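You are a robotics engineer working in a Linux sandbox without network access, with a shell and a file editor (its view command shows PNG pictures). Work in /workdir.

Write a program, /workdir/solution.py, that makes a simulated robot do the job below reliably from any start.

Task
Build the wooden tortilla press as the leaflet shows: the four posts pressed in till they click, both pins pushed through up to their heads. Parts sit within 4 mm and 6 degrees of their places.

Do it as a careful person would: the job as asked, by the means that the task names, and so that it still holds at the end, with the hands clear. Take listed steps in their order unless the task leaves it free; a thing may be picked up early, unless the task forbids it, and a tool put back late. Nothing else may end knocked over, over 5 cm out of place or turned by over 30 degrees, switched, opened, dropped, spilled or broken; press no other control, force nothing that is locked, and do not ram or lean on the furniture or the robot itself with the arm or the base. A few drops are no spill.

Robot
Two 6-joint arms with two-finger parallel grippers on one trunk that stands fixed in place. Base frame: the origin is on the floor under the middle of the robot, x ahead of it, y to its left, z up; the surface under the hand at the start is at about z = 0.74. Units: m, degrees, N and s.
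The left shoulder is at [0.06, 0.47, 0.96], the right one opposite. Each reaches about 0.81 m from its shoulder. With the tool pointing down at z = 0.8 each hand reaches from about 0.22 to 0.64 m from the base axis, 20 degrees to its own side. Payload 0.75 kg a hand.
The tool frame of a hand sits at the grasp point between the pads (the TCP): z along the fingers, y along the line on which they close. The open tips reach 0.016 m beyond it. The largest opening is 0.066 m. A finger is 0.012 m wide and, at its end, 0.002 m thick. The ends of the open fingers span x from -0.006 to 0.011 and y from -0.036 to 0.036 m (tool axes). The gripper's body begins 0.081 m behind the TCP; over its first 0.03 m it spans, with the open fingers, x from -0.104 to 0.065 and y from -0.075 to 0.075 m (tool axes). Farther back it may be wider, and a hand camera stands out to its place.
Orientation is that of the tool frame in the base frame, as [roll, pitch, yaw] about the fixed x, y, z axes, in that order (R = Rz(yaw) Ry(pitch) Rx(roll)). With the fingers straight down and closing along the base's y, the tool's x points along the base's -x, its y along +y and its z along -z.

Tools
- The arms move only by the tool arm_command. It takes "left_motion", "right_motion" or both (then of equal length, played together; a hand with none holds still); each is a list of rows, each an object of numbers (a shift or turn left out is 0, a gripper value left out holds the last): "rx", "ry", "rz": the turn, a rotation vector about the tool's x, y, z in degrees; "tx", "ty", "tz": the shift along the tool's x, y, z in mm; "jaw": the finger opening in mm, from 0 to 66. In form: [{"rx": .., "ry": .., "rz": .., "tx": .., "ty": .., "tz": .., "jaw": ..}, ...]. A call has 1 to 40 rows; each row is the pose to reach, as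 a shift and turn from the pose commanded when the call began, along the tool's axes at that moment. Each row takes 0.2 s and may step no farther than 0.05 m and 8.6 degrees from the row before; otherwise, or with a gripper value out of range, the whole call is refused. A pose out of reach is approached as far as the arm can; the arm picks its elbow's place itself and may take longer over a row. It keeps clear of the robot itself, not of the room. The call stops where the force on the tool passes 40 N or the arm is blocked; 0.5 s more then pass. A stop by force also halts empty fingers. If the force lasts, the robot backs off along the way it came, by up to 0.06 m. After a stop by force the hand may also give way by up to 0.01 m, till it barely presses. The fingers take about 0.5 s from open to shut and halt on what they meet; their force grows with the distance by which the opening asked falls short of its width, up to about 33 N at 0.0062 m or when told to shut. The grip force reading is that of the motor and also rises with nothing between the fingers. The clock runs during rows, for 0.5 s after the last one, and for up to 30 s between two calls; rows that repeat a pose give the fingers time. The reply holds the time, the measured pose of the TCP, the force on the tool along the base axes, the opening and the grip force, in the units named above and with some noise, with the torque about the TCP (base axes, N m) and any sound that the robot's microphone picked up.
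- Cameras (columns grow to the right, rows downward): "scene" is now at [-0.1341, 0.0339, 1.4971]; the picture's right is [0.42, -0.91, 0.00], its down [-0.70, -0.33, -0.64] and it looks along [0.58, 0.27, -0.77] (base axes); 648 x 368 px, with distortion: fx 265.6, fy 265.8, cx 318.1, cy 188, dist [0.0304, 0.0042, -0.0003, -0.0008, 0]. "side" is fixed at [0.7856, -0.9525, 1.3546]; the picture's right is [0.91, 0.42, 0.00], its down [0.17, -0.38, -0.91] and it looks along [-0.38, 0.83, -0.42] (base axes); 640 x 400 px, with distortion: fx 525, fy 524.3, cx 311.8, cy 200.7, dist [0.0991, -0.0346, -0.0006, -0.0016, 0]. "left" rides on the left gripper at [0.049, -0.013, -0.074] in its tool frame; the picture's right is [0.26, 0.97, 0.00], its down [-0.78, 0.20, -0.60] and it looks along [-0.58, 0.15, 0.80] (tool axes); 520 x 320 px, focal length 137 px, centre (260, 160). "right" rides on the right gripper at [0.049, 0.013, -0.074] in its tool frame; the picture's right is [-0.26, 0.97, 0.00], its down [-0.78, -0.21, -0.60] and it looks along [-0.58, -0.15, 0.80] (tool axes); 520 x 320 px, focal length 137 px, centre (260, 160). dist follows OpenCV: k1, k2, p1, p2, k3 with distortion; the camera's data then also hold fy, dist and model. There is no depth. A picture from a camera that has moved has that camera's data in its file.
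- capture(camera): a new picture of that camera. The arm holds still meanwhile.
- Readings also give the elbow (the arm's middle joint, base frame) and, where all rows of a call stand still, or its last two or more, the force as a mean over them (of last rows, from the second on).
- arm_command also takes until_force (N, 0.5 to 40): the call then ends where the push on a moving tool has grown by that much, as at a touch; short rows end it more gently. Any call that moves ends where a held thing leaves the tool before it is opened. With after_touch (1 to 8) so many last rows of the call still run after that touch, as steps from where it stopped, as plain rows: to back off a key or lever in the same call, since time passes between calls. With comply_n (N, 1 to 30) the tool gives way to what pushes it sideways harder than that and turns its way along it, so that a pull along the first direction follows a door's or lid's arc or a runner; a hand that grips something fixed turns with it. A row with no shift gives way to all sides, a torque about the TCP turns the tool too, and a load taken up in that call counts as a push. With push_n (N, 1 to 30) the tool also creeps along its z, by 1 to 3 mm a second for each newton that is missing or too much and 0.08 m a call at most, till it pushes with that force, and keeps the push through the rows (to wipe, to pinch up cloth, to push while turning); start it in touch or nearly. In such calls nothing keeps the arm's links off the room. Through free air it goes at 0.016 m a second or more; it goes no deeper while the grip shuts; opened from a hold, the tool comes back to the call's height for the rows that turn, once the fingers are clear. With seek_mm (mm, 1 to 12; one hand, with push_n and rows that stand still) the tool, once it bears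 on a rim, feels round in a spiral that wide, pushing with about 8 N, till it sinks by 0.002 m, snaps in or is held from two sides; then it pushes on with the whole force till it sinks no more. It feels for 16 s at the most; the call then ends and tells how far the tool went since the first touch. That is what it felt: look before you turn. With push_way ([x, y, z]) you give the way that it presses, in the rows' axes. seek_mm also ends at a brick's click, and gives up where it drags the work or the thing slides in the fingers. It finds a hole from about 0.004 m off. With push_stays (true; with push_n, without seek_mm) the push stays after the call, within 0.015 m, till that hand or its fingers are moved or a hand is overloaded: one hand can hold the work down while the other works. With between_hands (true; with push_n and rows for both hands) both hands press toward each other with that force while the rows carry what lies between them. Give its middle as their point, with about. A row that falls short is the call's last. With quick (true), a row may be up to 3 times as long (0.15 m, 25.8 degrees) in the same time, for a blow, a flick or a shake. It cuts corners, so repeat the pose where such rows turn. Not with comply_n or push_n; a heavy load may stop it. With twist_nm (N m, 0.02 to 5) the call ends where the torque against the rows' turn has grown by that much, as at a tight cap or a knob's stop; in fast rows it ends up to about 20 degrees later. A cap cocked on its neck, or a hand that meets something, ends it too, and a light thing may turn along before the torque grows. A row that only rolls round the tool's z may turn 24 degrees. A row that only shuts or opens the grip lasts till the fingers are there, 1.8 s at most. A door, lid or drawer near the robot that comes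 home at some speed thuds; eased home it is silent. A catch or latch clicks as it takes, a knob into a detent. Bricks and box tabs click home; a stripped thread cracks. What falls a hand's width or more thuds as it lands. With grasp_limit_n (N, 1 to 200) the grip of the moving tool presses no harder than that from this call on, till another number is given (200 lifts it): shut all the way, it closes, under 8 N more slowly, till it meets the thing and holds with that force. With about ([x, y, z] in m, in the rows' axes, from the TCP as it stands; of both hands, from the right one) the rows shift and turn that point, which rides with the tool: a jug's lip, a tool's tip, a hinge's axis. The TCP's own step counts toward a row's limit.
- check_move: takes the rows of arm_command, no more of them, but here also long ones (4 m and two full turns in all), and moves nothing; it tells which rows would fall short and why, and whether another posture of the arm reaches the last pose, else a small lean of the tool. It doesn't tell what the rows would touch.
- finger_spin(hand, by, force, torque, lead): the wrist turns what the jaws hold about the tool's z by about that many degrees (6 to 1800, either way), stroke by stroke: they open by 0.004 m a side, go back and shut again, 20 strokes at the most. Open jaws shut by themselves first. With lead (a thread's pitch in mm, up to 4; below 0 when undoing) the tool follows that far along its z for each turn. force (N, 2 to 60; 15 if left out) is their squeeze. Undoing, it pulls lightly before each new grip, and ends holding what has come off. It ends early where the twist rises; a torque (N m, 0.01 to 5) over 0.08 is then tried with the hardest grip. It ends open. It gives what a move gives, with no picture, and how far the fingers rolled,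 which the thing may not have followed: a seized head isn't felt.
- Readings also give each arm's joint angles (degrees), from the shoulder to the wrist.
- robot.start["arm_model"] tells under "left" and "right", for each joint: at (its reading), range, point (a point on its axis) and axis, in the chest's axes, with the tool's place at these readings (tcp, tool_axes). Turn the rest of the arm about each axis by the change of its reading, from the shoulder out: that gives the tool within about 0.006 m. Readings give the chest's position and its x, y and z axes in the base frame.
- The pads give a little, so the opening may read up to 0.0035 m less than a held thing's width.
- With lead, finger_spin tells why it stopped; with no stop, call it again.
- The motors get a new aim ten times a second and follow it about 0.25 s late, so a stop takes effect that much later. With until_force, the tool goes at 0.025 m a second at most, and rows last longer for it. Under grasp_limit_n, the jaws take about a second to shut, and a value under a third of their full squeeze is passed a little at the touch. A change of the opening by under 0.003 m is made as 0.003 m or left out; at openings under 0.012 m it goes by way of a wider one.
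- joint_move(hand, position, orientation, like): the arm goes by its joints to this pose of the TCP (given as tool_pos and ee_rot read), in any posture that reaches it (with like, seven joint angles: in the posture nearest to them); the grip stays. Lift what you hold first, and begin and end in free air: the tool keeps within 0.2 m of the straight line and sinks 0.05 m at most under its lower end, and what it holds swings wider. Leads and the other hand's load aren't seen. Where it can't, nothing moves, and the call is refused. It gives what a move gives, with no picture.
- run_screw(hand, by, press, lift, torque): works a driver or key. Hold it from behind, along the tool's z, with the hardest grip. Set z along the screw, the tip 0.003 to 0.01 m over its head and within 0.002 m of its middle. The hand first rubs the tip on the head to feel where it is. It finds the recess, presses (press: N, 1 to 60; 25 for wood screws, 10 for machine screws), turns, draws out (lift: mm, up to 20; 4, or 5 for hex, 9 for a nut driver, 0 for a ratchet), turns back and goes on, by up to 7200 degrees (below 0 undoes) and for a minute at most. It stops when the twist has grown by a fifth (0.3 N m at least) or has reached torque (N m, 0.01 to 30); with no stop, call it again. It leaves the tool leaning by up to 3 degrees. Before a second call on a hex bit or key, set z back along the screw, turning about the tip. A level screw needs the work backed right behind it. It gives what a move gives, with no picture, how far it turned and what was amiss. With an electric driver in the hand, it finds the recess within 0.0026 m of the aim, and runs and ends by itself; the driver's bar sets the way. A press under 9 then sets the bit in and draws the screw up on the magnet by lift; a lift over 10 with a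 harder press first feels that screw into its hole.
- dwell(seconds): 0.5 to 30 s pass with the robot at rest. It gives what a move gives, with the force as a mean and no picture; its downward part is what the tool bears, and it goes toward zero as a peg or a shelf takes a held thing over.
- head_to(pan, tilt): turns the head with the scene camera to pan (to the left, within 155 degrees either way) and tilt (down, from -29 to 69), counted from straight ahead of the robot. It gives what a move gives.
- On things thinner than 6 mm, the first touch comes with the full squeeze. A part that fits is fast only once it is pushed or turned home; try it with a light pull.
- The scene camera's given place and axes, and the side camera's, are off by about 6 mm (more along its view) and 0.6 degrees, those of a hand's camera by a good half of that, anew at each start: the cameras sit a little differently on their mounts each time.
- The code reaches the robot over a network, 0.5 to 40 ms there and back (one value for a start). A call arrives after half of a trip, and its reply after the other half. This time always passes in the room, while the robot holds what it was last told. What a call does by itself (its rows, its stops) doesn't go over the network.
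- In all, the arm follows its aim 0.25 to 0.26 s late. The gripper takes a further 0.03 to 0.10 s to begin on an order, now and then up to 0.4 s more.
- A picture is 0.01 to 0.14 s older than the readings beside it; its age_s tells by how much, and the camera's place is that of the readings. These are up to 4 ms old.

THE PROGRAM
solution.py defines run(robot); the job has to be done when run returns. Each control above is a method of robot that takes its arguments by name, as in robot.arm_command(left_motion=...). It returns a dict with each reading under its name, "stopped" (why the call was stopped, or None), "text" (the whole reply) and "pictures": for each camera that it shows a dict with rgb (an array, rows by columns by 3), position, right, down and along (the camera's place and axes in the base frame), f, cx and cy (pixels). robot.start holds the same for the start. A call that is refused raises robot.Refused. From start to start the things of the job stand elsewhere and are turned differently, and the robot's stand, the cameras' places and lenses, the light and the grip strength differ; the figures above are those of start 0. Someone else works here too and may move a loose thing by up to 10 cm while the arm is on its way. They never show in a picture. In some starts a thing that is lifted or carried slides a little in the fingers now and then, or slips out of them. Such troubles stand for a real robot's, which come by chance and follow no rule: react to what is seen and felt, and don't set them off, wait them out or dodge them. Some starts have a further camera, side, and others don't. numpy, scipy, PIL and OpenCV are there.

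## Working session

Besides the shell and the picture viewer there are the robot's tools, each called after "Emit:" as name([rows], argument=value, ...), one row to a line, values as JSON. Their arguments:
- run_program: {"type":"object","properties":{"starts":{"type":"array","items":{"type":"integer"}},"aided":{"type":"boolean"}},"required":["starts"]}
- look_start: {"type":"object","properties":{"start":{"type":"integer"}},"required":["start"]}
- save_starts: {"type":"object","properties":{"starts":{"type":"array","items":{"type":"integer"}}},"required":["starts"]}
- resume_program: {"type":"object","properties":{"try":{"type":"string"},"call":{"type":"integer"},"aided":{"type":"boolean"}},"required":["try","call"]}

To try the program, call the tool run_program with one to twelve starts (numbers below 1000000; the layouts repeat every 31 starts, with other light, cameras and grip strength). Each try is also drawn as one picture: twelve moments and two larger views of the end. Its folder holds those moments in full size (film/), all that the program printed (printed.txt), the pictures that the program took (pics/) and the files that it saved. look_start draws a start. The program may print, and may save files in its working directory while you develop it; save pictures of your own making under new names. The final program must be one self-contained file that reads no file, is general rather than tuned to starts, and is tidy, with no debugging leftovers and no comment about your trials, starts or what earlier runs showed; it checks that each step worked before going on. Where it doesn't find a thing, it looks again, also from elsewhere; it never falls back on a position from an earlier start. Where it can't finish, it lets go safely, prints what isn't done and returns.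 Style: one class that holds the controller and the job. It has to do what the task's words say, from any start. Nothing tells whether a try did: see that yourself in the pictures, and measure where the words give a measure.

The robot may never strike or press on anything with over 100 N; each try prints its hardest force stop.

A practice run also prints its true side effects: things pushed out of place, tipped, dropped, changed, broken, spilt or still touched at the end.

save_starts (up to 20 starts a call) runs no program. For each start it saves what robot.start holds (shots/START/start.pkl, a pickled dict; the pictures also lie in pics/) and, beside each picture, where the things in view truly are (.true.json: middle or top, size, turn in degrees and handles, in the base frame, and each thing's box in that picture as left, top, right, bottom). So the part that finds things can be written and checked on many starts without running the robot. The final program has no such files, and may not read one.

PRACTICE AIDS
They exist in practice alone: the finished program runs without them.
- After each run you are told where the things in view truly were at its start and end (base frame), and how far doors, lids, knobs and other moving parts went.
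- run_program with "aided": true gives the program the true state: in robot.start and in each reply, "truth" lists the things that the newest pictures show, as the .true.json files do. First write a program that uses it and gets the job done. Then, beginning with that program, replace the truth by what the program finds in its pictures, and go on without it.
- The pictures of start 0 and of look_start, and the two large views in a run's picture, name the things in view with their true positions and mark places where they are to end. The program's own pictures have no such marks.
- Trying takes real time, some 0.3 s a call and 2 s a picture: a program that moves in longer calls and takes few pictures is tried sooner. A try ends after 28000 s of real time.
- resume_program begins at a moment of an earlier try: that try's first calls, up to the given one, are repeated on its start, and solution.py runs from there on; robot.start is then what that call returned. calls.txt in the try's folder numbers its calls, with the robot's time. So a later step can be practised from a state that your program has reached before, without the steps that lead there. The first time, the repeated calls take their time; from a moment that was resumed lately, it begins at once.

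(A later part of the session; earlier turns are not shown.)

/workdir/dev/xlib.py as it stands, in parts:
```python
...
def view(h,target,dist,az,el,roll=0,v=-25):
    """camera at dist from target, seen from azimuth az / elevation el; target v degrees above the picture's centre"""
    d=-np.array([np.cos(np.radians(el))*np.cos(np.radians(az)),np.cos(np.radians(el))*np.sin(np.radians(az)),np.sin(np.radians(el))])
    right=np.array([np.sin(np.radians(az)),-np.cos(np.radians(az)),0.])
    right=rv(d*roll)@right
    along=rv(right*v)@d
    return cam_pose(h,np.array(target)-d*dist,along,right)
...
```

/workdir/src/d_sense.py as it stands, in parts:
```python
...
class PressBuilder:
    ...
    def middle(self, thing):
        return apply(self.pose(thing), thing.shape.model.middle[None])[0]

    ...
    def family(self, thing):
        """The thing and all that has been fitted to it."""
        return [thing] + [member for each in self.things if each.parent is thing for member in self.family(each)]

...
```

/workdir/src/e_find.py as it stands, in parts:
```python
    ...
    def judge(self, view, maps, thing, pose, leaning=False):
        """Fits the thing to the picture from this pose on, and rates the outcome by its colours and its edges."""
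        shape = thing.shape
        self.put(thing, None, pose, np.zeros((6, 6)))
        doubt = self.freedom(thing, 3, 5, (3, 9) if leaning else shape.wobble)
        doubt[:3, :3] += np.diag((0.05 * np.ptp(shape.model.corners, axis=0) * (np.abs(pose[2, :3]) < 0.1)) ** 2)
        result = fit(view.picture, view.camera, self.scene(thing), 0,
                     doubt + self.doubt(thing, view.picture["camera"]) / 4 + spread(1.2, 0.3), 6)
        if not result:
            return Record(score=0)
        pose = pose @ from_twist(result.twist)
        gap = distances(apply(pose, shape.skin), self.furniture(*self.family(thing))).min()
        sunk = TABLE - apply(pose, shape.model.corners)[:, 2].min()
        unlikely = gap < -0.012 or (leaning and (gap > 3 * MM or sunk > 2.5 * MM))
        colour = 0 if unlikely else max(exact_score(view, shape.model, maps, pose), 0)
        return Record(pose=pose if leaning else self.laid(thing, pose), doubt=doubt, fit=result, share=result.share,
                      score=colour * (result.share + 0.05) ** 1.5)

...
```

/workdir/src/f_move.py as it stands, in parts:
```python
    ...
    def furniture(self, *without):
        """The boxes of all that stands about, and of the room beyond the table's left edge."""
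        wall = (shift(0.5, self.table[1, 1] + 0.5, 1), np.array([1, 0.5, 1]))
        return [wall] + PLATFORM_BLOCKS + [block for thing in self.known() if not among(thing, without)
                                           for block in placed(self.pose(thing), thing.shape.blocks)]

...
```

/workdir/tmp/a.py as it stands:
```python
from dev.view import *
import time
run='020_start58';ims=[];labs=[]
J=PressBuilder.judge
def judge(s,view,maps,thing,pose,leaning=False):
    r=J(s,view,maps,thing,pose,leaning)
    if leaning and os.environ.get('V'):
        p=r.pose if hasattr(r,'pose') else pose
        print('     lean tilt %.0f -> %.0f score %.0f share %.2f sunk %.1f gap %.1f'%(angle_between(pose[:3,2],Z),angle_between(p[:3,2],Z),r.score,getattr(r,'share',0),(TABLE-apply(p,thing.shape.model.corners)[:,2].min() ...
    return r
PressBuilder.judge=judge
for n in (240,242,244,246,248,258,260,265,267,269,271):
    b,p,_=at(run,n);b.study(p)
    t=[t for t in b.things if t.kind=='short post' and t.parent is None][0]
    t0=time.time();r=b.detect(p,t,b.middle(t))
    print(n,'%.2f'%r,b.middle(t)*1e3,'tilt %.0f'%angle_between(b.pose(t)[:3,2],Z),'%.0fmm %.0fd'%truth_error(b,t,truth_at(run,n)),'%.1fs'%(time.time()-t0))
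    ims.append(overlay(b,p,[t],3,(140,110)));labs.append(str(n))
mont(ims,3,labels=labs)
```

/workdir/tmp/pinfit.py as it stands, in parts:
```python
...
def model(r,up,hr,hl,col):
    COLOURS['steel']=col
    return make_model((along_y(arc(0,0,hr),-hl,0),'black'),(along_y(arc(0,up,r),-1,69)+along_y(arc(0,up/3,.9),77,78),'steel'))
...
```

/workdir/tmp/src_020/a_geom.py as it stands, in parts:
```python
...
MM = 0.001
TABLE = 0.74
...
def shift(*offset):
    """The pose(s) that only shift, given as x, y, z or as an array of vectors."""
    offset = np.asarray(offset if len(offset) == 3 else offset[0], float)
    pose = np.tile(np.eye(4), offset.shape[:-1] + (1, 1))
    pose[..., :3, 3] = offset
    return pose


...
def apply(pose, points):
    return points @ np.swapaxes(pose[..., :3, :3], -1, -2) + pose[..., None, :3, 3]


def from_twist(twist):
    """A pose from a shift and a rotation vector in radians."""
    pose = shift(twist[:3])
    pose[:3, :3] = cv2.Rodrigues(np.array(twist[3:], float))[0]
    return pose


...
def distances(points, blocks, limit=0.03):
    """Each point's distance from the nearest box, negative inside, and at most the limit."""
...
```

```bash
cd /workdir && cat src/h_hands.py src/hh_drag.py
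```

```text
    # ------------------------------------------------------------ taking and handing over

    def grip_pose(self, part, hold, back=0.0):
        return self.pose(part) @ hold.grip @ shift(0, 0, -back)

    def watch(self, arm, part):
        """Looks with the hand's camera. The part has to show well, the less so the more often it has been tried."""
        self.look(arm.side, part)
        if part.seen < max(SURE_SHARE - 0.05 * (len(part.tried) + part.drags), GOOD_SHARE):
            self.doubt_about([part])

    def check(self, arm, *things):
        """Looks with the hand's camera at things that may be hidden; they must not be plainly absent."""
        self.look(arm.side, *things)
        self.doubt_about([thing for thing in things if thing.absent])

    @staticmethod
    def doubt_about(things):
        for thing in things:
            thing.sure = thing.done
        if things:
            raise Setback(" and ".join(thing.kind for thing in things) + " not where expected")

    def close_on(self, arm, part, hold):
        """Shuts the fingers on the part, which then lies square and midway between them."""
        self.set_jaw(arm, 0)
        if not -5 * MM < arm.opening - hold.width < 2.5 * MM:
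            part.sure = is_held(part)
            raise Setback(f"the grip on the {part.kind} is {arm.opening / MM:.0f} mm wide")
        miss = to_twist(inverse(hold.grip) @ self.relative(arm, part)[0]) * [1, 0, 1, 0, 1, 0]
        arm.held, arm.width, arm.mishaps = part, hold.width, 0
        self.put(part, arm, inverse(hold.grip @ from_twist(miss)), np.zeros((6, 6)))
        self.loosen(part, self.freedom(part, 1.5, 2.5))

    def let_go(self, arm, parent):
        """Leaves the held part where it is and draws the hand back."""
        part, arm.held = arm.held, None
        self.attach(part, parent)
        self.loosen(part, spread(1, 2))
        self.relax(arm)
        self.set_jaw(arm, arm.width + 0.01)
        self.glide(arm, self.pose(arm) @ shift(0, 0, -0.04), 0.3)

    def take(self, part, hold):
        arm = hold.arm
        self.stand_by(self.other(arm))
        part.tried.append(hold.grip)
        self.travel(arm, self.grip_pose(part, hold, 0.05), hold.bend, hold.opening)
        self.watch(arm, part)
        self.settle(arm, self.grip_pose(part, hold, 0.025), 3 * MM)
        self.watch(arm, part)
        run = np.array([[self.grip_pose(part, hold, back) for back in (0, 0.02)]])
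        gap = self.room(run, np.array([hold.opening]), self.furniture())[0]
        if gap < 0.3 * MM:
            raise Setback(f"no room to grip the {part.kind}")
        self.settle(arm, self.grip_pose(part, hold, 0.02), np.clip(gap / 3, 0.8 * MM, 1.5 * MM))
        self.glide(arm, self.grip_pose(part, hold, 0.003), 0.25)
        self.settle(arm, self.grip_pose(part, hold), 1.5 * MM, tries=2)
        self.close_on(arm, part, hold)

    def pick(self, part, hold):
        self.take(part, hold)
        self.glide(hold.arm, shift(0, 0, 0.04) @ self.pose(hold.arm), 0.3)
        self.check(hold.arm, part)

    def hand_over(self, giver, part, hold):
        taker, meeting = self.other(giver), hold.meeting
        self.stand_by(taker)
        self.travel(giver, meeting.pose @ inverse(part.pose), meeting.bends[0])
        self.check(giver, part)
        self.travel(taker, self.grip_pose(part, hold, 0.06), meeting.bends[1], hold.width + 0.016)
        self.check(taker, part)
        self.settle(taker, self.grip_pose(part, hold, 0.03), 2 * MM)
        self.look(taker.side, part)
        self.glide(taker, self.grip_pose(part, hold, 0.003), 0.25)
        self.settle(taker, self.grip_pose(part, hold), 1.2 * MM, tries=3)
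        self.close_on(taker, part, hold)
        giver.held = None
        self.set_jaw(giver, giver.width + 0.016)
        self.glide(giver, self.pose(giver) @ shift(0, 0, -0.06), 0.4)
        self.look(giver.side, part)
        self.look(taker.side, part)
        if self.blind(taker):
            self.loosen(part, self.freedom(part, 0.7, 2))
            self.spot(giver, part)

    def blind(self, arm):
        """Whether the hand's own camera can't tell how the part sits in the fingers."""
        return arm.held.kind == "pin" or self.vagueness(arm, self.pose(arm), arm.held) > 2 * np.log(1.7 * MM)

    def show(self, arm):
        """Holds the part out to the other hand's camera, for it may have turned in the fingers."""
        self.stand_by(self.other(arm))
        self.travel_to(arm, SHOWING * [np.sign(SHOULDERS[arm.side][1]), 1, 1, 1, 1, 1])
        self.loosen(arm.held, self.freedom(arm.held, 2, 5))
        if self.spot(self.other(arm), arm.held) and not arm.held.seen:
            self.doubt_about([arm.held])

    def set_down(self, arm):
        """Lays the held part on a free spot of the table, flat if the grip lets it."""
        part, shape = arm.held, arm.held.shape
        turns = np.vstack([shape.lies[:2, None] @ shape.symmetries]).reshape(-1, 4, 4) @ inverse(part.pose)
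        turns = np.vstack([turns[np.argsort(turns[:, 2, 2])[:1]], turn(X, 180)[None]])
        turns[:, :3, 3] -= apply(turns @ part.pose, shape.model.middle[None])[:, 0]
        own = np.vstack([apply(part.pose, shape.model.corners), gripper_skin(arm.width + 0.01)])
        turns[:, 2, 3] += TABLE + (1.5 if part.sure else 6) * MM - apply(turns, own)[..., 2].min(1)
        x, y, yaw, way = np.array(np.meshgrid(np.arange(0.3, 0.61, 0.04), np.arange(-0.3, 0.61, 0.04),
                                              np.arange(0, 360, 45), (0, 1))).reshape(4, -1)
        tools = shift(np.c_[x, y, 0 * x]) @ turn(Z, yaw) @ turns[way.astype(int)]
        gaps = distances(apply(tools @ part.pose, shape.skin[::3]), self.furniture(part), 0.05).min(1)
        cost = 2 * way + angle_between(tools[:, :3, 2], -Z) / 30 + 80 * (0.05 - gaps) + 4 * np.abs(y - 0.2)
        inside = within(self.table, np.c_[x, y], -0.02 - shape.model.radius)
        runs = np.stack([shift(0, 0, 0.05) @ tools, tools, tools @ shift(0, 0, -0.04)], 1)
        ways = self.rate(arm, runs, np.where((gaps > 0.006) & inside, cost, np.inf), np.full(len(runs), arm.width),
                         self.furniture(part), slice(0, 3), (5 * MM,))
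        i = ways.cost.argmin()
        if not np.isfinite(ways.cost[i]):
            raise Setback(f"no room to lay the {part.kind} down")
        self.stand_by(self.other(arm))
        self.travel(arm, runs[i, 0], ways.bend[i])
        self.glide(arm, tools[i], 0.2)
        part.sure = False
        self.let_go(arm, None)

    def pick_up(self, step):
        """Picks the handiest part for the step, or first drags it to where it is handled better."""
        parts = [thing for thing in self.things if thing.kind == step.kind and thing.parent is None]
        onward = self.onward(step, parts[0])
        hold, part = min(((self.plan_pick(part, onward), part) for part in parts), key=lambda each: each[0].cost)
        route = None
        for each in parts if step.kind != "plate" else ():
            route = self.plan_drag(each, onward, route.cost if route else min(hold.cost, 30) - each.drags) or route
        if route:
            self.drag(route)
        elif np.isfinite(hold.cost):
            self.pick(part, hold)
        else:
            part.sure = False
            raise Setback(f"no way to handle the {part.kind}")

    def fetch(self, step):
        """Gets a part for the step into a hand that can place it. Gives that arm."""
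        for _ in range(8):
            arm = next((arm for arm in self.arms.values() if arm.held), None)
            if not arm:
                self.survey()
                self.pick_up(step)
                continue
            part = arm.held
            if part.kind != step.kind:
                self.set_down(arm)
                continue
            direct = self.present_ways(arm, step, part).cost.min()
            hold = self.plan_handover(arm, part, self.onward(step, part)) if direct > 5 else Record(cost=np.inf)
            if hold.cost + 1.5 < direct:
                self.hand_over(arm, part, hold)
            elif np.isfinite(direct):
                self.stand_by(self.other(arm))
                return arm
            else:
                self.set_down(arm)
        raise Setback(f"the {step.name} is hard to get hold of")

    def stand_by(self, arm):
        """Takes an idle hand to its own side."""
        if self.pose(arm)[1, 3] * np.sign(SHOULDERS[arm.side][1]) < 0.4:
            self.travel_to(arm, STANDING_BY)

    # ------------------------------------------------------------ dragging

    def hooks(self, part):
        """Tool poses that set a corner of the shut fingertips into the hole of a post that lies flat."""
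        pose = self.pose(part)
        if part.shape.hole is None or abs(pose[2, 1]) < 0.9:
            return np.zeros((0, 4, 4)), np.zeros(0)
        yaw, roll, pitch = np.array(np.meshgrid(np.arange(0, 360, 20), (-20, 0, 20), (-50, -38, -26, 26, 38, 50))).reshape(3, -1)
        turns = turn(Z, yaw) @ turn(X, roll) @ turn(Y, pitch) @ turn(X, 180)
        mouth = apply(pose, part.shape.hole * Z[None])[0] + (POST_HALF - 1.5) * MM * Z
        corners = TIP - 5 * MM * np.outer(np.sign(turns[:, 2, 0]), X)
        return shift(mouth) @ turns @ shift(-corners), (roll / 25) ** 2 + ((np.abs(pitch) - 38) / 20) ** 2

    def clutches(self, part):
        """Tool poses that take the part between the open fingers, however askew."""
        shape, pose = part.shape, self.pose(part)
        index = np.flatnonzero((angle_between((pose @ shape.grips)[:, :3, 2], -Z) < 60) & (shape.widths < 0.04))
        index = index[np.argsort(shape.weakness[index])][::len(index) // 300 + 1]
        yaw, roll = np.array(np.meshgrid((-30, -15, 0, 15, 30), (-24, -12, 0, 12, 24))).reshape(2, -1)
        skews = shift(TIP - 5 * MM * Z) @ turn(Z, yaw) @ turn(X, roll) @ shift(5 * MM * Z - TIP)
        cost = 1 + shape.weakness[index, None] + (yaw / 22) ** 2 + (roll / 15) ** 2
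        return ((pose @ shape.grips[index])[:, None] @ skews).reshape(-1, 4, 4), cost.ravel()

    def drag_holds(self, part):
        """For each arm, the best hooks and clutches that it can take where the part lies."""
        holds = []
        for (tools, cost), opening, blocks in ((self.hooks(part), 0.0, self.furniture(part)),
                                               (self.clutches(part), WIDEST, self.furniture())):
            for arm in self.arms.values() if len(tools) else ():
                runs, widths = tools[:, None] @ shift(np.outer([0, -0.02, -0.04], Z)), np.full(len(tools), opening - 0.008)
                ways = self.rate(arm, runs, cost, widths, blocks, slice(0, 3), (4 * MM,))
                index = np.argsort(ways.cost)[:min(np.isfinite(ways.cost).sum(), 120)]
                if len(index):
                    holds.append(Record(arm=arm, tools=tools[index], cost=ways.cost[index], opening=opening))
        return holds

    def best_drag_hold(self, part, holds, stride):
        best, blocks = Record(cost=np.inf), self.furniture(part)
        for hold in holds:
            runs = shift(np.outer(np.linspace(0, 1, 5), stride)) @ hold.tools[:, None]
            runs = np.hstack([runs, runs[:, -1:] @ shift(0, 0, -0.04)])
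            ways = self.rate(hold.arm, runs, hold.cost, np.full(len(runs), hold.opening - 0.008), blocks, slice(1, 6),
                             (4 * MM,), 40)
            i = ways.cost.argmin()
            if ways.cost[i] < best.cost:
                best = Record(cost=ways.cost[i], arm=hold.arm, tool=hold.tools[i], opening=hold.opening, bend=ways.bend[i])
        return best

    def drag_routes(self, part):
        """Where one or two straight drags take the part: the cost, the first drag and both together."""
        cell, size = 5 * MM, 64
        points, top = apply(self.pose(part), part.shape.skin), self.middle(part)
        light = [thing for thing in self.known() if thing.parent is None and 0 < thing.shape.mass < 0.034]
        grid = np.stack(np.meshgrid(*[np.arange(-size, size + 1) * cell] * 2, [0], indexing="ij"), -1)[:, :, 0]
        hard, soft = (distances(points + grid[:, :, None], self.furniture(part, *without), 0.012).min(2)
                      for without in (light, ()))
        far = np.min([norm((grid + top - shoulder)[..., :2], axis=2) for shoulder in SHOULDERS.values()], 0)
        toll = 8 + 30 * (1 - hard / 0.012) + 120 * (soft < min(0, soft[size, size]) - MM) + 600 * np.maximum(far - 0.68, 0)
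        edge = ~within([np.minimum(np.maximum(self.table[0] + 0.05, (0.25, -1)), top[:2] - cell), self.table[1]], grid + top)
        toll[(hard < min(hard[size, size], 3 * MM) - MM) | (far > 0.735) | edge] = np.inf
        toll[[0, -1]] = toll[:, [0, -1]] = np.inf
        strides = turn(Z, np.arange(0, 360, 7.5))[:, None, :3, 0] * cell * np.arange(1, 41)[:, None]

        def onward(starts, rays):
            cells = np.clip(np.rint((starts[:, None, None] + rays) / cell).astype(int) + size, 0, 2 * size)
            return (np.cumsum(toll[cells[..., 0], cells[..., 1]], 2) * cell)[:, :, 3::4].reshape(len(starts), -1)

        firsts, cost = strides[:, 3::4].reshape(-1, 3), onward(np.zeros((1, 3)), strides)[0]
        firsts, cost = firsts[np.isfinite(cost)], cost[np.isfinite(cost)]
        if not len(cost):
            return []
        seconds = np.vstack([np.zeros(3), strides[::2, 3::4].reshape(-1, 3)])
        cost = cost[:, None] + np.c_[np.zeros(len(cost)), onward(firsts, strides[::2]) + 1]
        i, j = np.unravel_index(np.argsort(cost, axis=None)[:np.isfinite(cost).sum()], cost.shape)
        ends = firsts[i] + seconds[j]
        kept = np.sort(np.unique(np.rint(ends / 0.025), axis=0, return_index=True)[1])
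        return [Record(part=part, cost=cost[i[k], j[k]], first=firsts[i[k]], whole=ends[k]) for k in kept]

    def plan_drag(self, part, onward, limit):
        """The drag after which the part is handled best, if both together cost less than the limit."""
        least, best, tried = min(cost.min() for cost in onward.values()) + DRAG_COST + 1, None, {}
        holds = self.drag_holds(part) if least < limit else []
        for route in self.drag_routes(part)[:200] if holds else ():
            if route.cost + least > limit:
                break
            key = tuple(route.first)
            route.hold = tried[key] = tried.get(key) or self.best_drag_hold(part, holds, route.first)
            route.cost += route.hold.cost / 3
            if route.cost + least < limit:
                route.cost += DRAG_COST + self.plan_pick(part, onward, shift(route.whole) @ self.pose(part), 120).cost
                best, limit = (route, route.cost) if route.cost < limit else (best, limit)
        return best

    def drag(self, route):
        """Slides the part over the table, by its hole or between the fingers."""
        part, hold = route.part, route.hold
        part.drags += 1
        arm, way, force = hold.arm, unit(route.first), 0 if hold.opening else 3.5
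        hold.grip = inverse(self.pose(part)) @ hold.tool
        self.stand_by(self.other(arm))
        self.travel(arm, self.grip_pose(part, hold, 0.04), hold.bend, WIDEST)
        self.watch(arm, part)
        back = -1.5 * hold.tool[:3, 2] if hold.opening else Z
        self.glide(arm, shift(0.014 * back) @ self.grip_pose(part, hold), jaw=hold.opening)
        self.settle(arm, shift(0.008 * back) @ self.grip_pose(part, hold), 1.1 * MM, way=unit(back))
        self.glide(arm, self.grip_pose(part, hold), 0.2)
        start, part.sure = self.pose(arm), False
        try:
            self.glide(arm, start, 0.3, jaw=0, push=-force * Z)
            for friction in (0.3, 0.6):
                self.glide(arm, shift(route.first) @ start, 0.2, push=force * (friction * way - Z))
                if (self.pose(arm) - start)[:3, 3] @ way > norm(route.first) - 8 * MM:
                    break
        finally:
            part.pose = shift((self.pose(arm) - start)[:3, 3] * [1, 1, 0]) @ part.pose
            self.loosen(part, self.freedom(part, 5, 15))
        self.relax(arm)
        self.set_jaw(arm, hold.opening)
        self.glide(arm, self.pose(arm) @ shift(0, 0, -0.04), 0.3)
```

```bash
cd /workdir && cat src/i_fit.py src/j_job.py
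```

```text
    # ------------------------------------------------------------ fitting

    def target(self, job, back, aside=np.zeros(3)):
        """The tool's pose at which the held part is so far back from its place, and so far aside."""
        step = job.step
        return (self.pose(self.host(step)) @ shift(aside - step.way * back) @ step.place @ job.like
                @ inverse(job.part.pose))

    def offset(self, step, part):
        """Where the part's lead is from its place, in the host's axes."""
        lead = part.shape.lead[None]
        return (apply(self.relative(part, self.host(step))[0], lead) - apply(step.place, lead))[0]

    def likeness(self, step, part):
        """Which of its like poses in its place the part is nearest to, and by how many degrees it is off."""
        likes = part.shape.symmetries
        misses = inverse(step.place @ likes) @ self.relative(part, self.host(step))[0]
        angles = np.degrees(Rotation.from_matrix(misses[:, :3, :3]).magnitude())
        return likes[angles.argmin()], angles.min()

    def remaining(self, job):
        return -self.offset(job.step, job.part) @ job.step.way

    def heading(self, job):
        return self.pose(self.host(job.step))[:3, :3] @ job.step.way

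    def align(self, job, back, tolerance, aside=np.zeros(3)):
        lead = apply(job.part.pose, job.part.shape.lead[None])[0]
        self.settle(job.arm, self.target(job, back, aside), tolerance, lead, 5, self.heading(job))

    def advance(self, job, back, force=0.0, aside=np.zeros(3), straight=True):
        """Moves the held part on its way in touch, with a push on top."""
        path = self.line(job.arm, self.target(job, back, aside))
        self.follow(job.arm, path if straight else path[-1:], 0.2 if straight else 0.4, push=force * self.heading(job))
        if job.step.kind == "pin":
            self.loosen(self.base, self.freedom(self.base, 1.5, 0.7, (0.01, 0.01)))

    def glance(self, job):
        for arm in job.watchers:
            self.look(arm.side, self.host(job.step), job.part)

    def seat(self, job):
        """Takes in that the part is in its hole, both at its lead and at the rim."""
        step, part, back = job.step, job.part, self.remaining(job)
        pose = shift(-back * step.way) @ step.place @ job.like
        axis = step.way @ pose[:3, :3]
        levers = np.vstack([np.cross(np.eye(3), axis) @ adjoint(shift(axis * depth - part.shape.lead))[:3]
                            for depth in (0, step.short + step.rim - back)])
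        self.loosen(part, self.freedom(part, 0.5, 0.5))
        self.measure(part, self.host(step), pose, levers.T @ levers / (0.8 * MM) ** 2, np.zeros(6), np.zeros((6, 6)))

    def observe(self, job):
        for arm in job.watchers:
            self.check(arm, self.host(job.step), job.part)

    def new_job(self, arm, step, like):
        return Record(arm=arm, step=step, part=arm.held, like=like, watchers=[arm], clicks=self.clicks)

    def approach(self, arm, step):
        """Carries the part before its place. The plate hides the base, so it first stops beside it. Where the hand's
        own camera is no help, the other hand comes to watch."""
        part, other = arm.held, self.other(arm)
        ways = self.present_ways(arm, step, part)
        job, bend = self.new_job(arm, step, part.shape.symmetries[ways.cost.argmin()]), ways.bend[ways.cost.argmin()]
        if step.kind == "plate":
            stops = np.array([self.target(job, step.hover, Y * side) for side in (-0.11, 0.11)])
            costs = self.reach(arm, stops[:, None])[0] + 10 * norm(stops[:, :3, 3] - self.middle(part), axis=1)
            if np.isfinite(costs.min()):
                self.travel(arm, stops[costs.argmin()], bend)
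                self.observe(job)
        self.travel(arm, self.target(job, step.short + step.hover), bend)
        self.observe(job)
        if step.kind == "plate":
            self.align(job, 0.06, 2 * MM)
        if self.blind(arm) and self.spot(other, part, self.host(step)):
            job.watchers.append(other)
        return job

    def feel(self, job, aside):
        """Goes on at the rim, in strokes so short that a part which lands on it does not turn in the fingers. Gives
        whether the lead got past."""
        arm, heading, rim = job.arm, self.heading(job), job.step.short + job.step.rim
        bent = arm.joints + self.bearing(arm, arm.joints, 6 * heading) - self.bearing(arm, arm.joints, 0 * heading)
        stroke = np.clip((chain(arm.side, bent)[-1] - chain(arm.side, arm.joints)[-1])[:3, 3] @ heading, 3 * MM, 6 * MM)
        self.advance(job, rim - stroke, 0, aside)
        if rim - 6 * MM < (left := self.remaining(job)) < rim - stroke + 4.3 * MM:
            self.advance(job, max(left - stroke, rim - 9 * MM), 1, aside)
        if self.remaining(job) > rim - 3.5 * MM:
            return False
        self.glance(job)
        return self.remaining(job) < rim - 3 * MM

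    def enter(self, job):
        """Feeds the part's lead past the rim. Where it lands on the rim it is drawn back, and tried where the hole
        is then likeliest to be."""
        step, rim = job.step, job.step.short + job.step.rim
        spots = np.array(np.meshgrid(*[np.linspace(-3, 3, 31)] * 2)).reshape(2, -1).T @ [X, np.cross(step.way, X)]
        catch = np.exp(-(norm(spots[:, None] - spots, axis=2) / 0.7) ** 4)
        chance, drift, spots = (1 + norm(spots, axis=1) ** 2) ** -2.2, np.zeros(3), spots * step.probe
        for _ in range(6 if self.blind(job.arm) and len(job.watchers) + job.arm.mishaps < 2 else 12):
            aside = spots[(catch @ chance).argmax()] - 0.7 * drift
            self.align(job, rim + 8 * MM, 2.5 * MM, aside)
            self.observe(job)
            self.align(job, rim + 4 * MM, 1.1 * MM, aside)
            if self.feel(job, aside):
                return
            landed = self.offset(step, job.part) * (1 - np.abs(step.way))
            drift = (drift + landed - aside) / 2
            for place, trust in ((landed, 0.75), (aside, 0.3)):
                chance *= 1 - trust * catch[norm(spots - place, axis=1).argmin()]
            self.advance(job, rim + 8 * MM, 0, aside)
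            self.loosen(job.part, self.freedom(job.part, 0.3, 1))
        raise Setback(f"the {step.name} does not go in")

    def press(self, job, forces):
        """Pushes the part down, harder and harder, till a post clicks, another part is home or the hand slips."""
        clicks = job.step.kind.endswith("post")
        for n, force in enumerate(forces):
            if self.clicks > job.clicks or (not clicks and self.remaining(job) < 1 * MM):
                return
            if force > 10 and self.remaining(job) > 5 * MM:
                self.look(job.arm.side, self.host(job.step), job.part)
                if self.remaining(job) > job.step.rim - 3 * MM:
                    raise Setback(f"the {job.step.name} stands on the rim")
            if n and (self.remaining(job) < -4 * MM or norm(self.offset(job.step, job.part)[:2]) > 5 * MM):
                return
            self.advance(job, 0, force, straight=n == 0)

    def lower(self, job):
        """Sets down a part that lies loose in its place, without any push."""
        for _ in range(3):
            self.align(job, 3 * MM, 0.9 * MM)
            self.observe(job)
            if norm(self.offset(job.step, job.part)[:2]) < 1 * MM:
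                break
        self.advance(job, -1.5 * MM)

    def slide(self, job, back):
        """Pushes a pin on in short strokes, wiggling it where it catches; the base would slide away before it. Once
        the pin is in the far post there is nothing left to catch on."""
        wiggles = [np.zeros(3), np.zeros(3), Z, -Z, X, -X, 2 * Z, -2 * Z]
        while (left := self.remaining(job) - back) > 0.8 * MM and len(wiggles) > 6 * (left < 20 * MM):
            self.seat(job)
            self.advance(job, back + (left - 12 * MM if left > 13 * MM else -2.5 * MM), 1.5 * (len(wiggles) < 8),
                         wiggles[0] * 1.5 * MM)
            self.glance(job)
            if self.remaining(job) - back > max(left - 3 * MM, left / 2):
                del wiggles[0]
        if not back and len(wiggles) > 6 and -1 * MM < left < 20 * MM:
            self.advance(job, -2.5 * MM, 1.5)
            self.glance(job)
        if self.remaining(job) > UNDER_LUG:
            for thing in self.things:
                thing.done &= thing.kind != job.step.joins

    def regrip(self, step, part):
        """Takes a part that is in its host but not home, by a grip that can go all the way."""
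        shape, like = part.shape, self.likeness(step, part)[0]
        tools, ends = self.pose(part) @ shape.grips, self.pose(self.host(step)) @ step.place @ like @ shape.grips
        runs = np.stack([tools @ shift(0, 0, -0.05), tools, ends, ends @ shift(0, 0, -0.04)], 1)
        tilt, gap = angle_between(tools[:, :3, 2], -Z), np.zeros(len(tools))
        index = np.flatnonzero((tilt < 72) & (shape.widths > 0.01))
        gap[index] = self.room(ends[index, None], shape.widths[index], self.furniture(part))
        cost = shape.weakness + (tilt / step.tilt) ** 2 + self.reluctance(part) + 3 * (1 - gap / 0.005).clip(0) ** 2
        hold = self.best_hold(part, runs, dict.fromkeys(self.arms, np.where(gap > 0.5 * MM, cost, np.inf)),
                              self.furniture(), slice(0, 4))
        if not np.isfinite(hold.cost) and step.kind != "pin":
            raise Setback(f"no hand gets at the {step.name}")
        if not np.isfinite(hold.cost):
            return None
        self.take(part, hold)
        return self.new_job(hold.arm, step, like)

    def nudge(self, step, pin):
        """Pushes a pin that no grip can take home with the shut fingertips, in three strokes."""
        place = step.place @ self.likeness(step, pin)[0]
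        tools, ends = self.pose(pin) @ shift(-5 * MM * Y) @ NUDGES, self.pose(self.base) @ place @ NUDGES
        runs = np.stack([tools @ shift(0, 0, -0.045), tools, ends, ends @ shift(0, 0, -0.04)], 1)
        cost = (angle_between(tools[:, :3, 2], -Z) / 45) ** 2 + 3 * (NUDGES[:, 1, 2] - 0.3) ** 2 + 2 * NUDGES[:, 1, 0] ** 2
        options = [(self.rate(arm, runs, cost, np.full(len(runs), -8 * MM), self.furniture(pin), slice(0, 4), (4 * MM,)), arm)
                   for arm in self.arms.values()]
        ways, arm = min(options, key=lambda option: option[0].cost.min())
        i = ways.cost.argmin()
        if not np.isfinite(ways.cost[i]):
            raise Setback(f"no hand gets at the {step.name}")
        self.stand_by(self.other(arm))
        self.travel(arm, runs[i, 0], ways.bend[i], 0.03)
        self.watch(arm, pin)
        start = self.pose(pin) @ shift(-5 * MM * Y) @ NUDGES[i]
        self.glide(arm, start @ shift(0, 0, -0.02), jaw=0)
        self.settle(arm, start, 1.5 * MM)
        pin.sure, left = False, -self.offset(step, pin) @ step.way
        for back in (2 * left / 3, left / 3, -2.5 * MM):
            self.settle(arm, self.pose(self.base) @ place @ shift(-back * Y) @ NUDGES[i], 1.2 * MM, tries=3)
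            self.sink(step, pin, max(back, 0))
            self.look(arm.side, self.base)
        self.glide(arm, self.pose(self.base) @ place @ shift(-4 * MM * Y) @ NUDGES[i], 0.3)
        self.glide(arm, self.pose(arm) @ shift(0, 0, -0.04), 0.3)

    def examine(self, step, part):
        """Looks at a part in its host, from elsewhere too if need be. Gives whether it was seen."""
        part.seen, point = 0, apply(self.pose(part), (part.shape.lead + part.shape.centre)[None] / 2)[0]
        for _ in range(3):
            picture = self.close_up(self.middle(part) if step.kind == "pin" else point, 0.11, part)
            if picture:
                self.loosen(self.base, self.freedom(self.base, 0.5, 0.3, (0.01, 0.01)))
                self.study(picture, (self.host(step), part))
            if part.seen or not picture:
                break
            self.viewpoints.append(self.pose(picture["camera"].parent))
        self.viewpoints.clear()
        return part.seen > 0

    def appraise(self, step, part):
        """A released part is done, or has to be gripped again, or counts as loose again."""
        seen = self.examine(step, part)
        offset, askew = self.offset(step, part), self.likeness(step, part)[1]
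        aside = norm(np.cross(offset, step.way))
        if not seen and self.host(step).absent:
            self.doubt_about([self.base])
        if not seen or aside > (6 * MM if step.slot else 15 * MM) or offset @ step.way > 4 * MM or askew > 15:
            self.attach(part, None)
            part.step, part.sure = None, False
            raise Setback(f"the {step.name} has not stayed in its place")
        if step.kind == "pin":
            part.done = -offset @ step.way < 1.5 * MM
        elif not step.kind.endswith("post"):
            part.done = aside < step.tolerance and -offset @ step.way < 2.5 * MM and askew < 3.5
        part.sure = True

    def carry_out(self, step):
        """Brings the step's part into its host, or from there home."""
        part = next((thing for thing in self.things if thing.step is step), None)
        for arm in self.arms.values():
            if part and arm.held:
                self.set_down(arm)
        if part and not part.sure:
            self.appraise(step, part)
            return
        job = self.job = self.regrip(step, part) if part else self.approach(self.fetch(step), step)
        if not job:
            self.nudge(step, part)
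            self.appraise(step, part)
            return
        if not part:
            self.enter(job)
            if step.slot:
                self.seat(job)
        if step.kind == "pin":
            self.slide(job, 0 if part else step.short)
        elif step.slot:
            self.press(job, (3, 6, 12) if step.kind == "block" else (3, 9, 14, 19, 24, 29, 33))
        else:
            self.lower(job)
        self.release(job)
        if not job.part.done:
            self.appraise(step, job.part)

    def release(self, job):
        """Leaves the part in its host. A post that has clicked is in its very place."""
        step, part, back = job.step, job.part, self.remaining(job)
        self.job, part.step, part.sure = None, step, False
        self.let_go(job.arm, self.host(step))
        if step.kind.endswith("post") and self.clicks > job.clicks:
            self.put(part, self.base, step.place, spread(0.2, 0.2))
            part.done = part.sure = True
            self.look(job.arm.side, self.base, part)
        elif step.kind == "pin":
            self.sink(step, part, max(back, 0))

    def sink(self, step, pin, back):
        """Takes in that a pin lies free in its hole, so far from home. It droops while its centre is outside."""
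        droop, pivot = 0.11 / max(step.short + step.rim - back, 0.02), shift(0, back + POST_HALF * MM, 0)
        tilt = turn(X, droop * (back > pin.shape.centre[1] - 4 * MM))
        self.put(pin, self.base, step.place @ shift(0, POST_HALF * MM, 0) @ tilt @ inverse(pivot),
                 adjoint(pivot) @ spread((0.4, 2.5, 0.4), (droop / 3, 0.1, droop / 3)) @ adjoint(pivot).T)

    # ------------------------------------------------------------ the job

    def wake(self):
        for side, arm in self.arms.items():
            self.calibrate_mount(dict(self.robot.start["pictures"][side], camera=self.cameras[side]), arm)
            self.swing(arm, PARKED)
        self.note(self.robot.head_to(pan=14, tilt=50))
        self.take_stock()

    def withdraw(self, arm):
        """Takes a hand out of whatever it is in: an empty one backwards, a full one upwards."""
        self.relax(arm)
        if not arm.held:
            self.set_jaw(arm, arm.opening + 0.012)
        if self.path_room(arm, [arm.joints, arm.joints], arm.opening)[0][0] < 0.03:
            try:
                self.glide(arm, shift(0, 0, 0.05) @ self.pose(arm) if arm.held else self.pose(arm) @ shift(0, 0, -0.05), 0.3)
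            except Setback:
                self.follow(arm, [self.raised(arm, arm.joints, 0.05)], 0.3)
        if arm.stopped:
            self.swing(arm, arm.joints + arm.lag)

    def recover(self):
        """After a setback: frees both hands and lays down a part that sits badly in the fingers."""
        job, self.job = self.job, None
        for arm in self.arms.values():
            if arm.held and arm.stopped:
                self.set_jaw(arm, 0)
        if job and job.arm.held:
            if job.part.step or self.clicks > job.clicks or self.remaining(job) < job.step.short + job.step.rim - 5 * MM:
                self.release(job)
            else:
                self.advance(job, job.step.short + job.step.hover)
        for arm in sorted(self.arms.values(), key=lambda arm: bool(arm.held)):
            self.withdraw(arm)
        for arm in self.arms.values():
            if arm.held:
                arm.mishaps += 1
                if arm.mishaps > 1 or not arm.held.sure:
                    self.set_down(arm)
                elif self.blind(arm):
                    self.show(arm)
        if any(not thing.sure or thing.missed > 2 for thing in self.things if thing.kind in FIXTURES):
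            self.take_stock()
        if not self.base.sure:
            self.locate(self.base)

    def review(self, last):
        """The pins hold it all together: one that has come back out since it was pushed home is not done."""
        for pin in self.things:
            if pin.kind == "pin" and pin.step is not last and self.examine(pin.step, pin):
                pin.done = -self.offset(pin.step, pin) @ pin.step.way < 2.5 * MM

    def left_to_do(self):
        return [step for step in STEPS if not any(thing.step is step and thing.done for thing in self.things)]

    def attempt(self, step, troubled):
        """One go at a step; after the last one comes a review. Gives the setback, if there is one."""
        try:
            if any(arm.aim is None for arm in self.arms.values()):
                self.wake()
            if troubled:
                self.recover()
            for arm in self.arms.values():
                if not arm.calibrated:
                    self.calibrate(arm)
            self.carry_out(step)
            if not self.left_to_do():
                self.review(step)
        except TROUBLES as setback:
            return setback
        return None

    def finish(self):
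        """Leaves nothing in the hands and takes them clear."""
        for arm in self.arms.values():
            for _ in range(3):
                try:
                    self.withdraw(arm)
                    if arm.held:
                        self.set_down(arm)
                    self.park(arm)
                    break
                except TROUBLES:
                    continue

    def build(self):
        goes, setback = dict.fromkeys((step.name for step in STEPS), 0), None
        while (steps := self.left_to_do()) and goes[steps[0].name] < PATIENCE:
            goes[steps[0].name] += 1
            setback = self.attempt(steps[0], setback)
        self.finish()
        if steps:
            print("Not done:", ", ".join(step.name for step in steps) + ".", f"Last setback: {setback}." * bool(setback))
        else:
            print("The tortilla press is built.")


def run(robot):
    PressBuilder(robot).build()
```

```bash
cd /workdir && cat > tmp/e.py <<'EOF'
from dev.sub import *
sub('''        pose = pose @ from_twist(result.twist)
        gap = distances(apply(pose, shape.skin), self.furniture(*self.family(thing))).min()
        sunk = TABLE - apply(pose, shape.model.corners)[:, 2].min()
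        unlikely = gap < -0.012 or (leaning and (gap > 3 * MM or sunk > 2.5 * MM))
''','''        pose = pose @ from_twist(result.twist)
        sunk = max(TABLE - apply(pose, shape.model.corners)[:, 2].min(), 0) * leaning
        ray = apply(pose, shape.model.middle[None])[0] - view.camera[:3, 3]
        pose = shift(ray * sunk / min(ray[2], -0.01)) @ pose
        gap = distances(apply(pose, shape.skin), self.furniture(*self.family(thing))).min()
        unlikely = gap < -0.012 or (leaning and (gap > 5 * MM or sunk > 9 * MM))
''')
EOF
./py tmp/e.py && ./mkdev && V=1 ./py tmp/a.py
```

```text
     lean tilt 90 -> 92 score 196 share 0.48 sunk 0.0 gap -9.1
     lean tilt 20 -> 20 score 474 share 0.49 sunk 0.0 gap -0.5
     lean tilt 18 -> 16 score 326 share 0.38 sunk -0.2 gap -2.8
     lean tilt 17 -> 20 score 168 share 0.27 sunk 0.0 gap -1.2
     lean tilt 19 -> 16 score 497 share 0.54 sunk 0.0 gap -3.0
     lean tilt 25 -> 23 score 131 share 0.23 sunk -0.8 gap -4.2
     lean tilt 35 -> 34 score 448 share 0.48 sunk 0.0 gap 0.8
240 0.49 [263.5 339.8 747.2] tilt 90 28mm 89d 4.4s
     lean tilt 0 -> 7 score 752 share 0.67 sunk 0.0 gap -4.2
     lean tilt 11 -> 18 score 271 share 0.31 sunk 0.0 gap 3.4
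     lean tilt 17 -> 16 score 350 share 0.48 sunk -1.3 gap -3.2
     lean tilt 15 -> 14 score 428 share 0.51 sunk -1.2 gap -3.1
     lean tilt 66 -> 46 score 948 share 0.68 sunk 0.0 gap 2.0
     lean tilt 55 -> 47 score 1273 share 0.84 sunk 0.0 gap 1.2
     lean tilt 13 -> 9 score 717 share 0.66 sunk -2.0 gap -4.2
242 0.84 [252.1 345.3 762.2] tilt 47 9mm 2d 3.3s
     lean tilt 0 -> 2 score 332 share 0.45 sunk 0.0 gap -5.0
     lean tilt 61 -> 47 score 724 share 0.71 sunk 0.0 gap 0.8
     lean tilt 37 -> 41 score 933 share 0.78 sunk 0.0 gap 4.8
     lean tilt 39 -> 41 score 891 share 0.75 sunk 0.0 gap 4.8
     lean tilt 12 -> 12 score 452 share 0.53 sunk 0.0 gap -2.6
     lean tilt 53 -> 45 score 897 share 0.79 sunk 0.0 gap 2.2
     lean tilt 9 -> 11 score 233 share 0.31 sunk 0.0 gap -0.4
244 0.78 [252.4 345.9 766.1] tilt 42 8mm 5d 1.8s
     lean tilt 90 -> 75 score 1222 share 0.69 sunk -0.5 gap -7.7
     lean tilt 56 -> 45 score 1866 share 0.89 sunk 0.0 gap 2.3
     lean tilt 61 -> 56 score 1180 share 0.64 sunk 0.0 gap -0.9
     lean tilt 53 -> 43 score 2153 share 0.98 sunk 0.0 gap 3.3
     lean tilt 51 -> 43 score 2010 share 0.94 sunk 0.0 gap 3.5
     lean tilt 51 -> 42 score 2160 share 0.98 sunk 0.0 gap 3.8
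     lean tilt 50 -> 43 score 2107 share 0.96 sunk 0.0 gap 3.5
246 0.98 [252.6 346.4 765.9] tilt 42 9mm 5d 1.8s
     lean tilt 0 -> 6 score 1388 share 0.81 sunk 0.0 gap -4.2
     lean tilt 52 -> 45 score 1978 share 0.89 sunk 0.0 gap 2.2
     lean tilt 67 -> 69 score 1331 share 0.74 sunk 0.0 gap -7.9
     lean tilt 51 -> 42 score 2251 share 0.98 sunk 0.0 gap 4.3
     lean tilt 39 -> 40 score 0 share 0.95 sunk 0.0 gap 5.5
     lean tilt 41 -> 39 score 0 share 0.93 sunk 0.0 gap 5.8
     lean tilt 36 -> 39 score 0 share 0.96 sunk 0.0 gap 6.0
248 0.98 [252.5 346.7 765.9] tilt 41 9mm 6d 1.9s
     lean tilt 90 -> 89 score 253 share 0.37 sunk 0.0 gap -10.9
     lean tilt 54 -> 46 score 1376 share 0.88 sunk 0.0 gap 1.7
     lean tilt 54 -> 47 score 1399 share 0.89 sunk 0.0 gap 1.5
     lean tilt 66 -> 61 score 775 share 0.61 sunk 0.0 gap -1.7
     lean tilt 65 -> 69 score 237 share 0.41 sunk -5.1 gap -1.7
     lean tilt 14 -> 19 score 386 share 0.47 sunk -2.3 gap 2.5
     lean tilt 46 -> 43 score 989 share 0.71 sunk 0.0 gap 3.2
258 0.89 [252.7 348.9 761.5] tilt 46 10mm 1d 2.0s
     lean tilt 90 -> 91 score 188 share 0.35 sunk 0.0 gap -11.0
     lean tilt 55 -> 47 score 821 share 0.83 sunk 0.0 gap 1.1
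     lean tilt 65 -> 66 score 535 share 0.61 sunk -0.4 gap -6.0
     lean tilt 5 -> 11 score 138 share 0.28 sunk 0.0 gap 2.8
     lean tilt 59 -> 70 score 239 share 0.50 sunk -4.0 gap -2.6
     lean tilt 13 -> 28 score 506 share 0.59 sunk 0.0 gap 4.8
     lean tilt 7 -> 12 score 339 share 0.49 sunk -0.4 gap -3.8
260 0.83 [253.2 348.  763.5] tilt 45 10mm 2d 1.8s
     lean tilt 0 -> 2 score 1056 share 0.72 sunk 0.0 gap 1.2
     lean tilt 51 -> 46 score 1923 share 0.92 sunk 0.0 gap 2.1
     lean tilt 64 -> 54 score 1491 share 0.85 sunk 0.0 gap 0.2
     lean tilt 62 -> 45 score 2077 share 0.98 sunk 0.0 gap 2.7
     lean tilt 51 -> 44 score 2151 share 1.00 sunk 0.0 gap 3.3
     lean tilt 34 -> 42 score 2158 share 1.00 sunk 0.0 gap 4.1
     lean tilt 64 -> 45 score 2068 share 0.98 sunk 0.0 gap 2.6
265 1.00 [252.  347.  764.8] tilt 43 8mm 4d 2.1s
     lean tilt 90 -> 91 score 577 share 0.43 sunk 0.0 gap -9.2
     lean tilt 52 -> 45 score 1898 share 0.87 sunk 0.0 gap 2.3
     lean tilt 50 -> 46 score 1876 share 0.87 sunk 0.0 gap 2.0
     lean tilt 53 -> 46 score 1920 share 0.88 sunk 0.0 gap 1.6
     lean tilt 52 -> 46 score 1837 share 0.85 sunk 0.0 gap 1.9
     lean tilt 44 -> 43 score 1709 share 0.82 sunk 0.0 gap 3.7
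     lean tilt 126 -> 118 score 494 share 0.41 sunk -0.9 gap -4.5
267 0.88 [252.2 345.2 761.6] tilt 46 9mm 2d 2.0s
     lean tilt 0 -> 3 score 603 share 0.57 sunk 0.0 gap -6.0
     lean tilt 47 -> 43 score 1460 share 0.81 sunk 0.0 gap 3.5
     lean tilt 40 -> 42 score 1288 share 0.74 sunk 0.0 gap 4.3
     lean tilt 47 -> 43 score 1366 share 0.77 sunk 0.0 gap 3.7
     lean tilt 136 -> 129 score 308 share 0.34 sunk 0.0 gap -0.1
     lean tilt 64 -> 46 score 1441 share 0.80 sunk 0.0 gap 2.0
     lean tilt 37 -> 42 score 1335 share 0.76 sunk 0.0 gap 4.4
269 0.81 [251.9 346.4 764. ] tilt 43 8mm 3d 2.0s
     lean tilt 90 -> 90 score 524 share 0.42 sunk -0.3 gap -9.1
     lean tilt 53 -> 45 score 1667 share 0.82 sunk 0.0 gap 2.7
     lean tilt 51 -> 45 score 1706 share 0.83 sunk 0.0 gap 2.7
     lean tilt 52 -> 45 score 1596 share 0.79 sunk 0.0 gap 2.6
     lean tilt 50 -> 45 score 1738 share 0.84 sunk 0.0 gap 2.6
     lean tilt 49 -> 44 score 1589 share 0.80 sunk 0.0 gap 3.0
     lean tilt 34 -> 42 score 1637 share 0.80 sunk 0.0 gap 4.2
271 0.84 [251.9 345.3 762. ] tilt 44 9mm 3d 1.9s
```

```bash
cd /workdir && grep -n "ATTEMPT\|SETBACK\|etback" runs/020_start58/log.txt | head -40; cat tmp/resume.txt; cat dev/rep.sh; cat mkdev; cat dev/e6.py
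```

```text
1:  0     0 ATTEMPT green post 1
91: 84   169 ATTEMPT green post 2
164:188   302 ATTEMPT green post 2
181:209   324 ATTEMPT green post 2
200:234   352 SETBACK the green post 2 has not stayed in its place @ carry_out > appraise > appraise
201:234   352 ATTEMPT green post 2
220:251   380 SETBACK short post not where expected @ carry_out > fetch > pick_up > pick > take > watch > doubt_about
221:251   380 ATTEMPT green post 2
292:321   506 SETBACK the short post is nowhere to be seen @ carry_out > fetch > survey > locate
293:321   506 ATTEMPT green post 2
305:332   528 SETBACK short post not where expected @ carry_out > fetch > pick_up > pick > take > watch > doubt_about
306:332   528 ATTEMPT green post 2
323:347   553 SETBACK short post not where expected @ carry_out > fetch > pick_up > pick > take > watch > doubt_about
324:347   553 ATTEMPT green post 2
341:362   581 SETBACK short post not where expected @ carry_out > fetch > pick_up > pick > take > watch > doubt_about
342:362   581 ATTEMPT green post 2
368:385   620 SETBACK short post not where expected @ carry_out > fetch > pick_up > pick > take > watch > doubt_about
369:385   620 ATTEMPT green post 2
389:402   647 SETBACK short post not where expected @ carry_out > fetch > pick_up > pick > take > watch > doubt_about
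390:402   647 ATTEMPT green post 2
407:417   672 SETBACK short post not where expected @ carry_out > fetch > pick_up > pick > take > watch > doubt_about
408:417   672 ATTEMPT green post 2
475:484   789 SETBACK the short post is nowhere to be seen @ carry_out > fetch > survey > locate
476:484   789 ATTEMPT green post 2
539:550   908 SETBACK the short post is nowhere to be seen @ carry_out > fetch > survey > locate
540:550   908 ATTEMPT green post 2
020_start53 355
#!/bin/bash
# dev/rep.sh RUN : short report of a batch
for d in runs/$1_start*; do echo "== $d $(grep -E ' END' $d/log.txt) drags $(grep -cE '^ *[0-9]+ +[0-9]+ drag' $d/log.txt) regrips $(grep -c ' regrip ' $d/log.txt | head -1)"; grep -E "SETBACK|CRASH|!!" $d/log.txt | grep -v "snap" | cut -c1-170; done
#!/bin/bash
cd /workdir; ./mk dev/truth.py dev/snap.py dev/log.py ${1:-dev/e6.py}

trace(PressBuilder,'pick','hand_over','approach','enter','press','lower','slide','regrip','set_down','recover','locate','confirm','take_stock','calibrate','finish','release','withdraw','nudge','show','spot')
timed(PressBuilder,'plan_drag','onward','plan_pick','plan_handover','detect','study','inspect','set_down')
def run(robot):
    b=resumed(robot)
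    try:
        if b and b.robot.first:
            try: b.recover()
            except Setback as e: b.say('SETBACK in first recover',e)
        b=b or Dev(robot);b.build();b.say('END',[s.name for s in b.left_to_do()])
    except Exception: b.say('CRASH',traceback.format_exc());print('CRASH')
    b.dump()
```

```bash
cd /workdir && echo "020_start58 234" > tmp/resume.txt && ./mkdev
```

```text
(no output)
```

Emit:
resume_program(try="020_start58", call=234, aided=true)

```text
start 58: the program ran to its end; ended at 841 s after 371 calls; force stops 0; side effects: none; picture: runs/022_start58/film.png
truly, at the start (base frame, m): press base middle [0.39, 0.307, 0.751], turned -3.0 degrees; top plate middle [0.355, 0.535, 0.763], turned 79.0 degrees; pressure block middle [0.478, 0.118, 0.757], turned 9.0 degrees; press lever middle [0.559, 0.567, 0.752], turned -89.0 degrees; steel pin middle [0.282, 0.028, 0.764], turned -88.0 degrees; steel pin middle [0.284, -0.043, 0.764], turned -88.0 degrees; short post middle [0.258, -0.154, 0.747], turned 52.0 degrees; short post middle [0.359, 0.159, 0.747], turned -105.0 degrees; tall post middle [0.382, -0.022, 0.747], turned -1.0 degrees; tall post middle [0.586, -0.066, 0.747], turned -175.0 degrees; pin rest middle [0.288, -0.007, 0.752], turned -88.0 degrees; slotted board middle [0.47, -0.04, 0.75], turned -90.0 degrees; leaflet middle [0.709, 0.29, 0.873], turned -86.0 degrees
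truly, at the end (base frame, m): press base middle [0.392, 0.321, 0.751], turned -7.0 degrees; top plate middle [0.377, 0.323, 0.785], turned -7.0 degrees; pressure block middle [0.392, 0.321, 0.813], turned -7.0 degrees; press lever middle [0.383, 0.321, 0.841], turned -6.0 degrees; steel pin middle [0.291, 0.333, 0.792], turned -7.0 degrees; steel pin middle [0.493, 0.309, 0.841], turned -7.0 degrees; short post middle [0.289, 0.309, 0.777], turned 174.0 degrees; short post middle [0.294, 0.356, 0.777], turned 173.0 degrees; tall post middle [0.49, 0.286, 0.802], turned 174.0 degrees; tall post middle [0.496, 0.332, 0.802], turned 174.0 degrees
The tortilla press is built.
```

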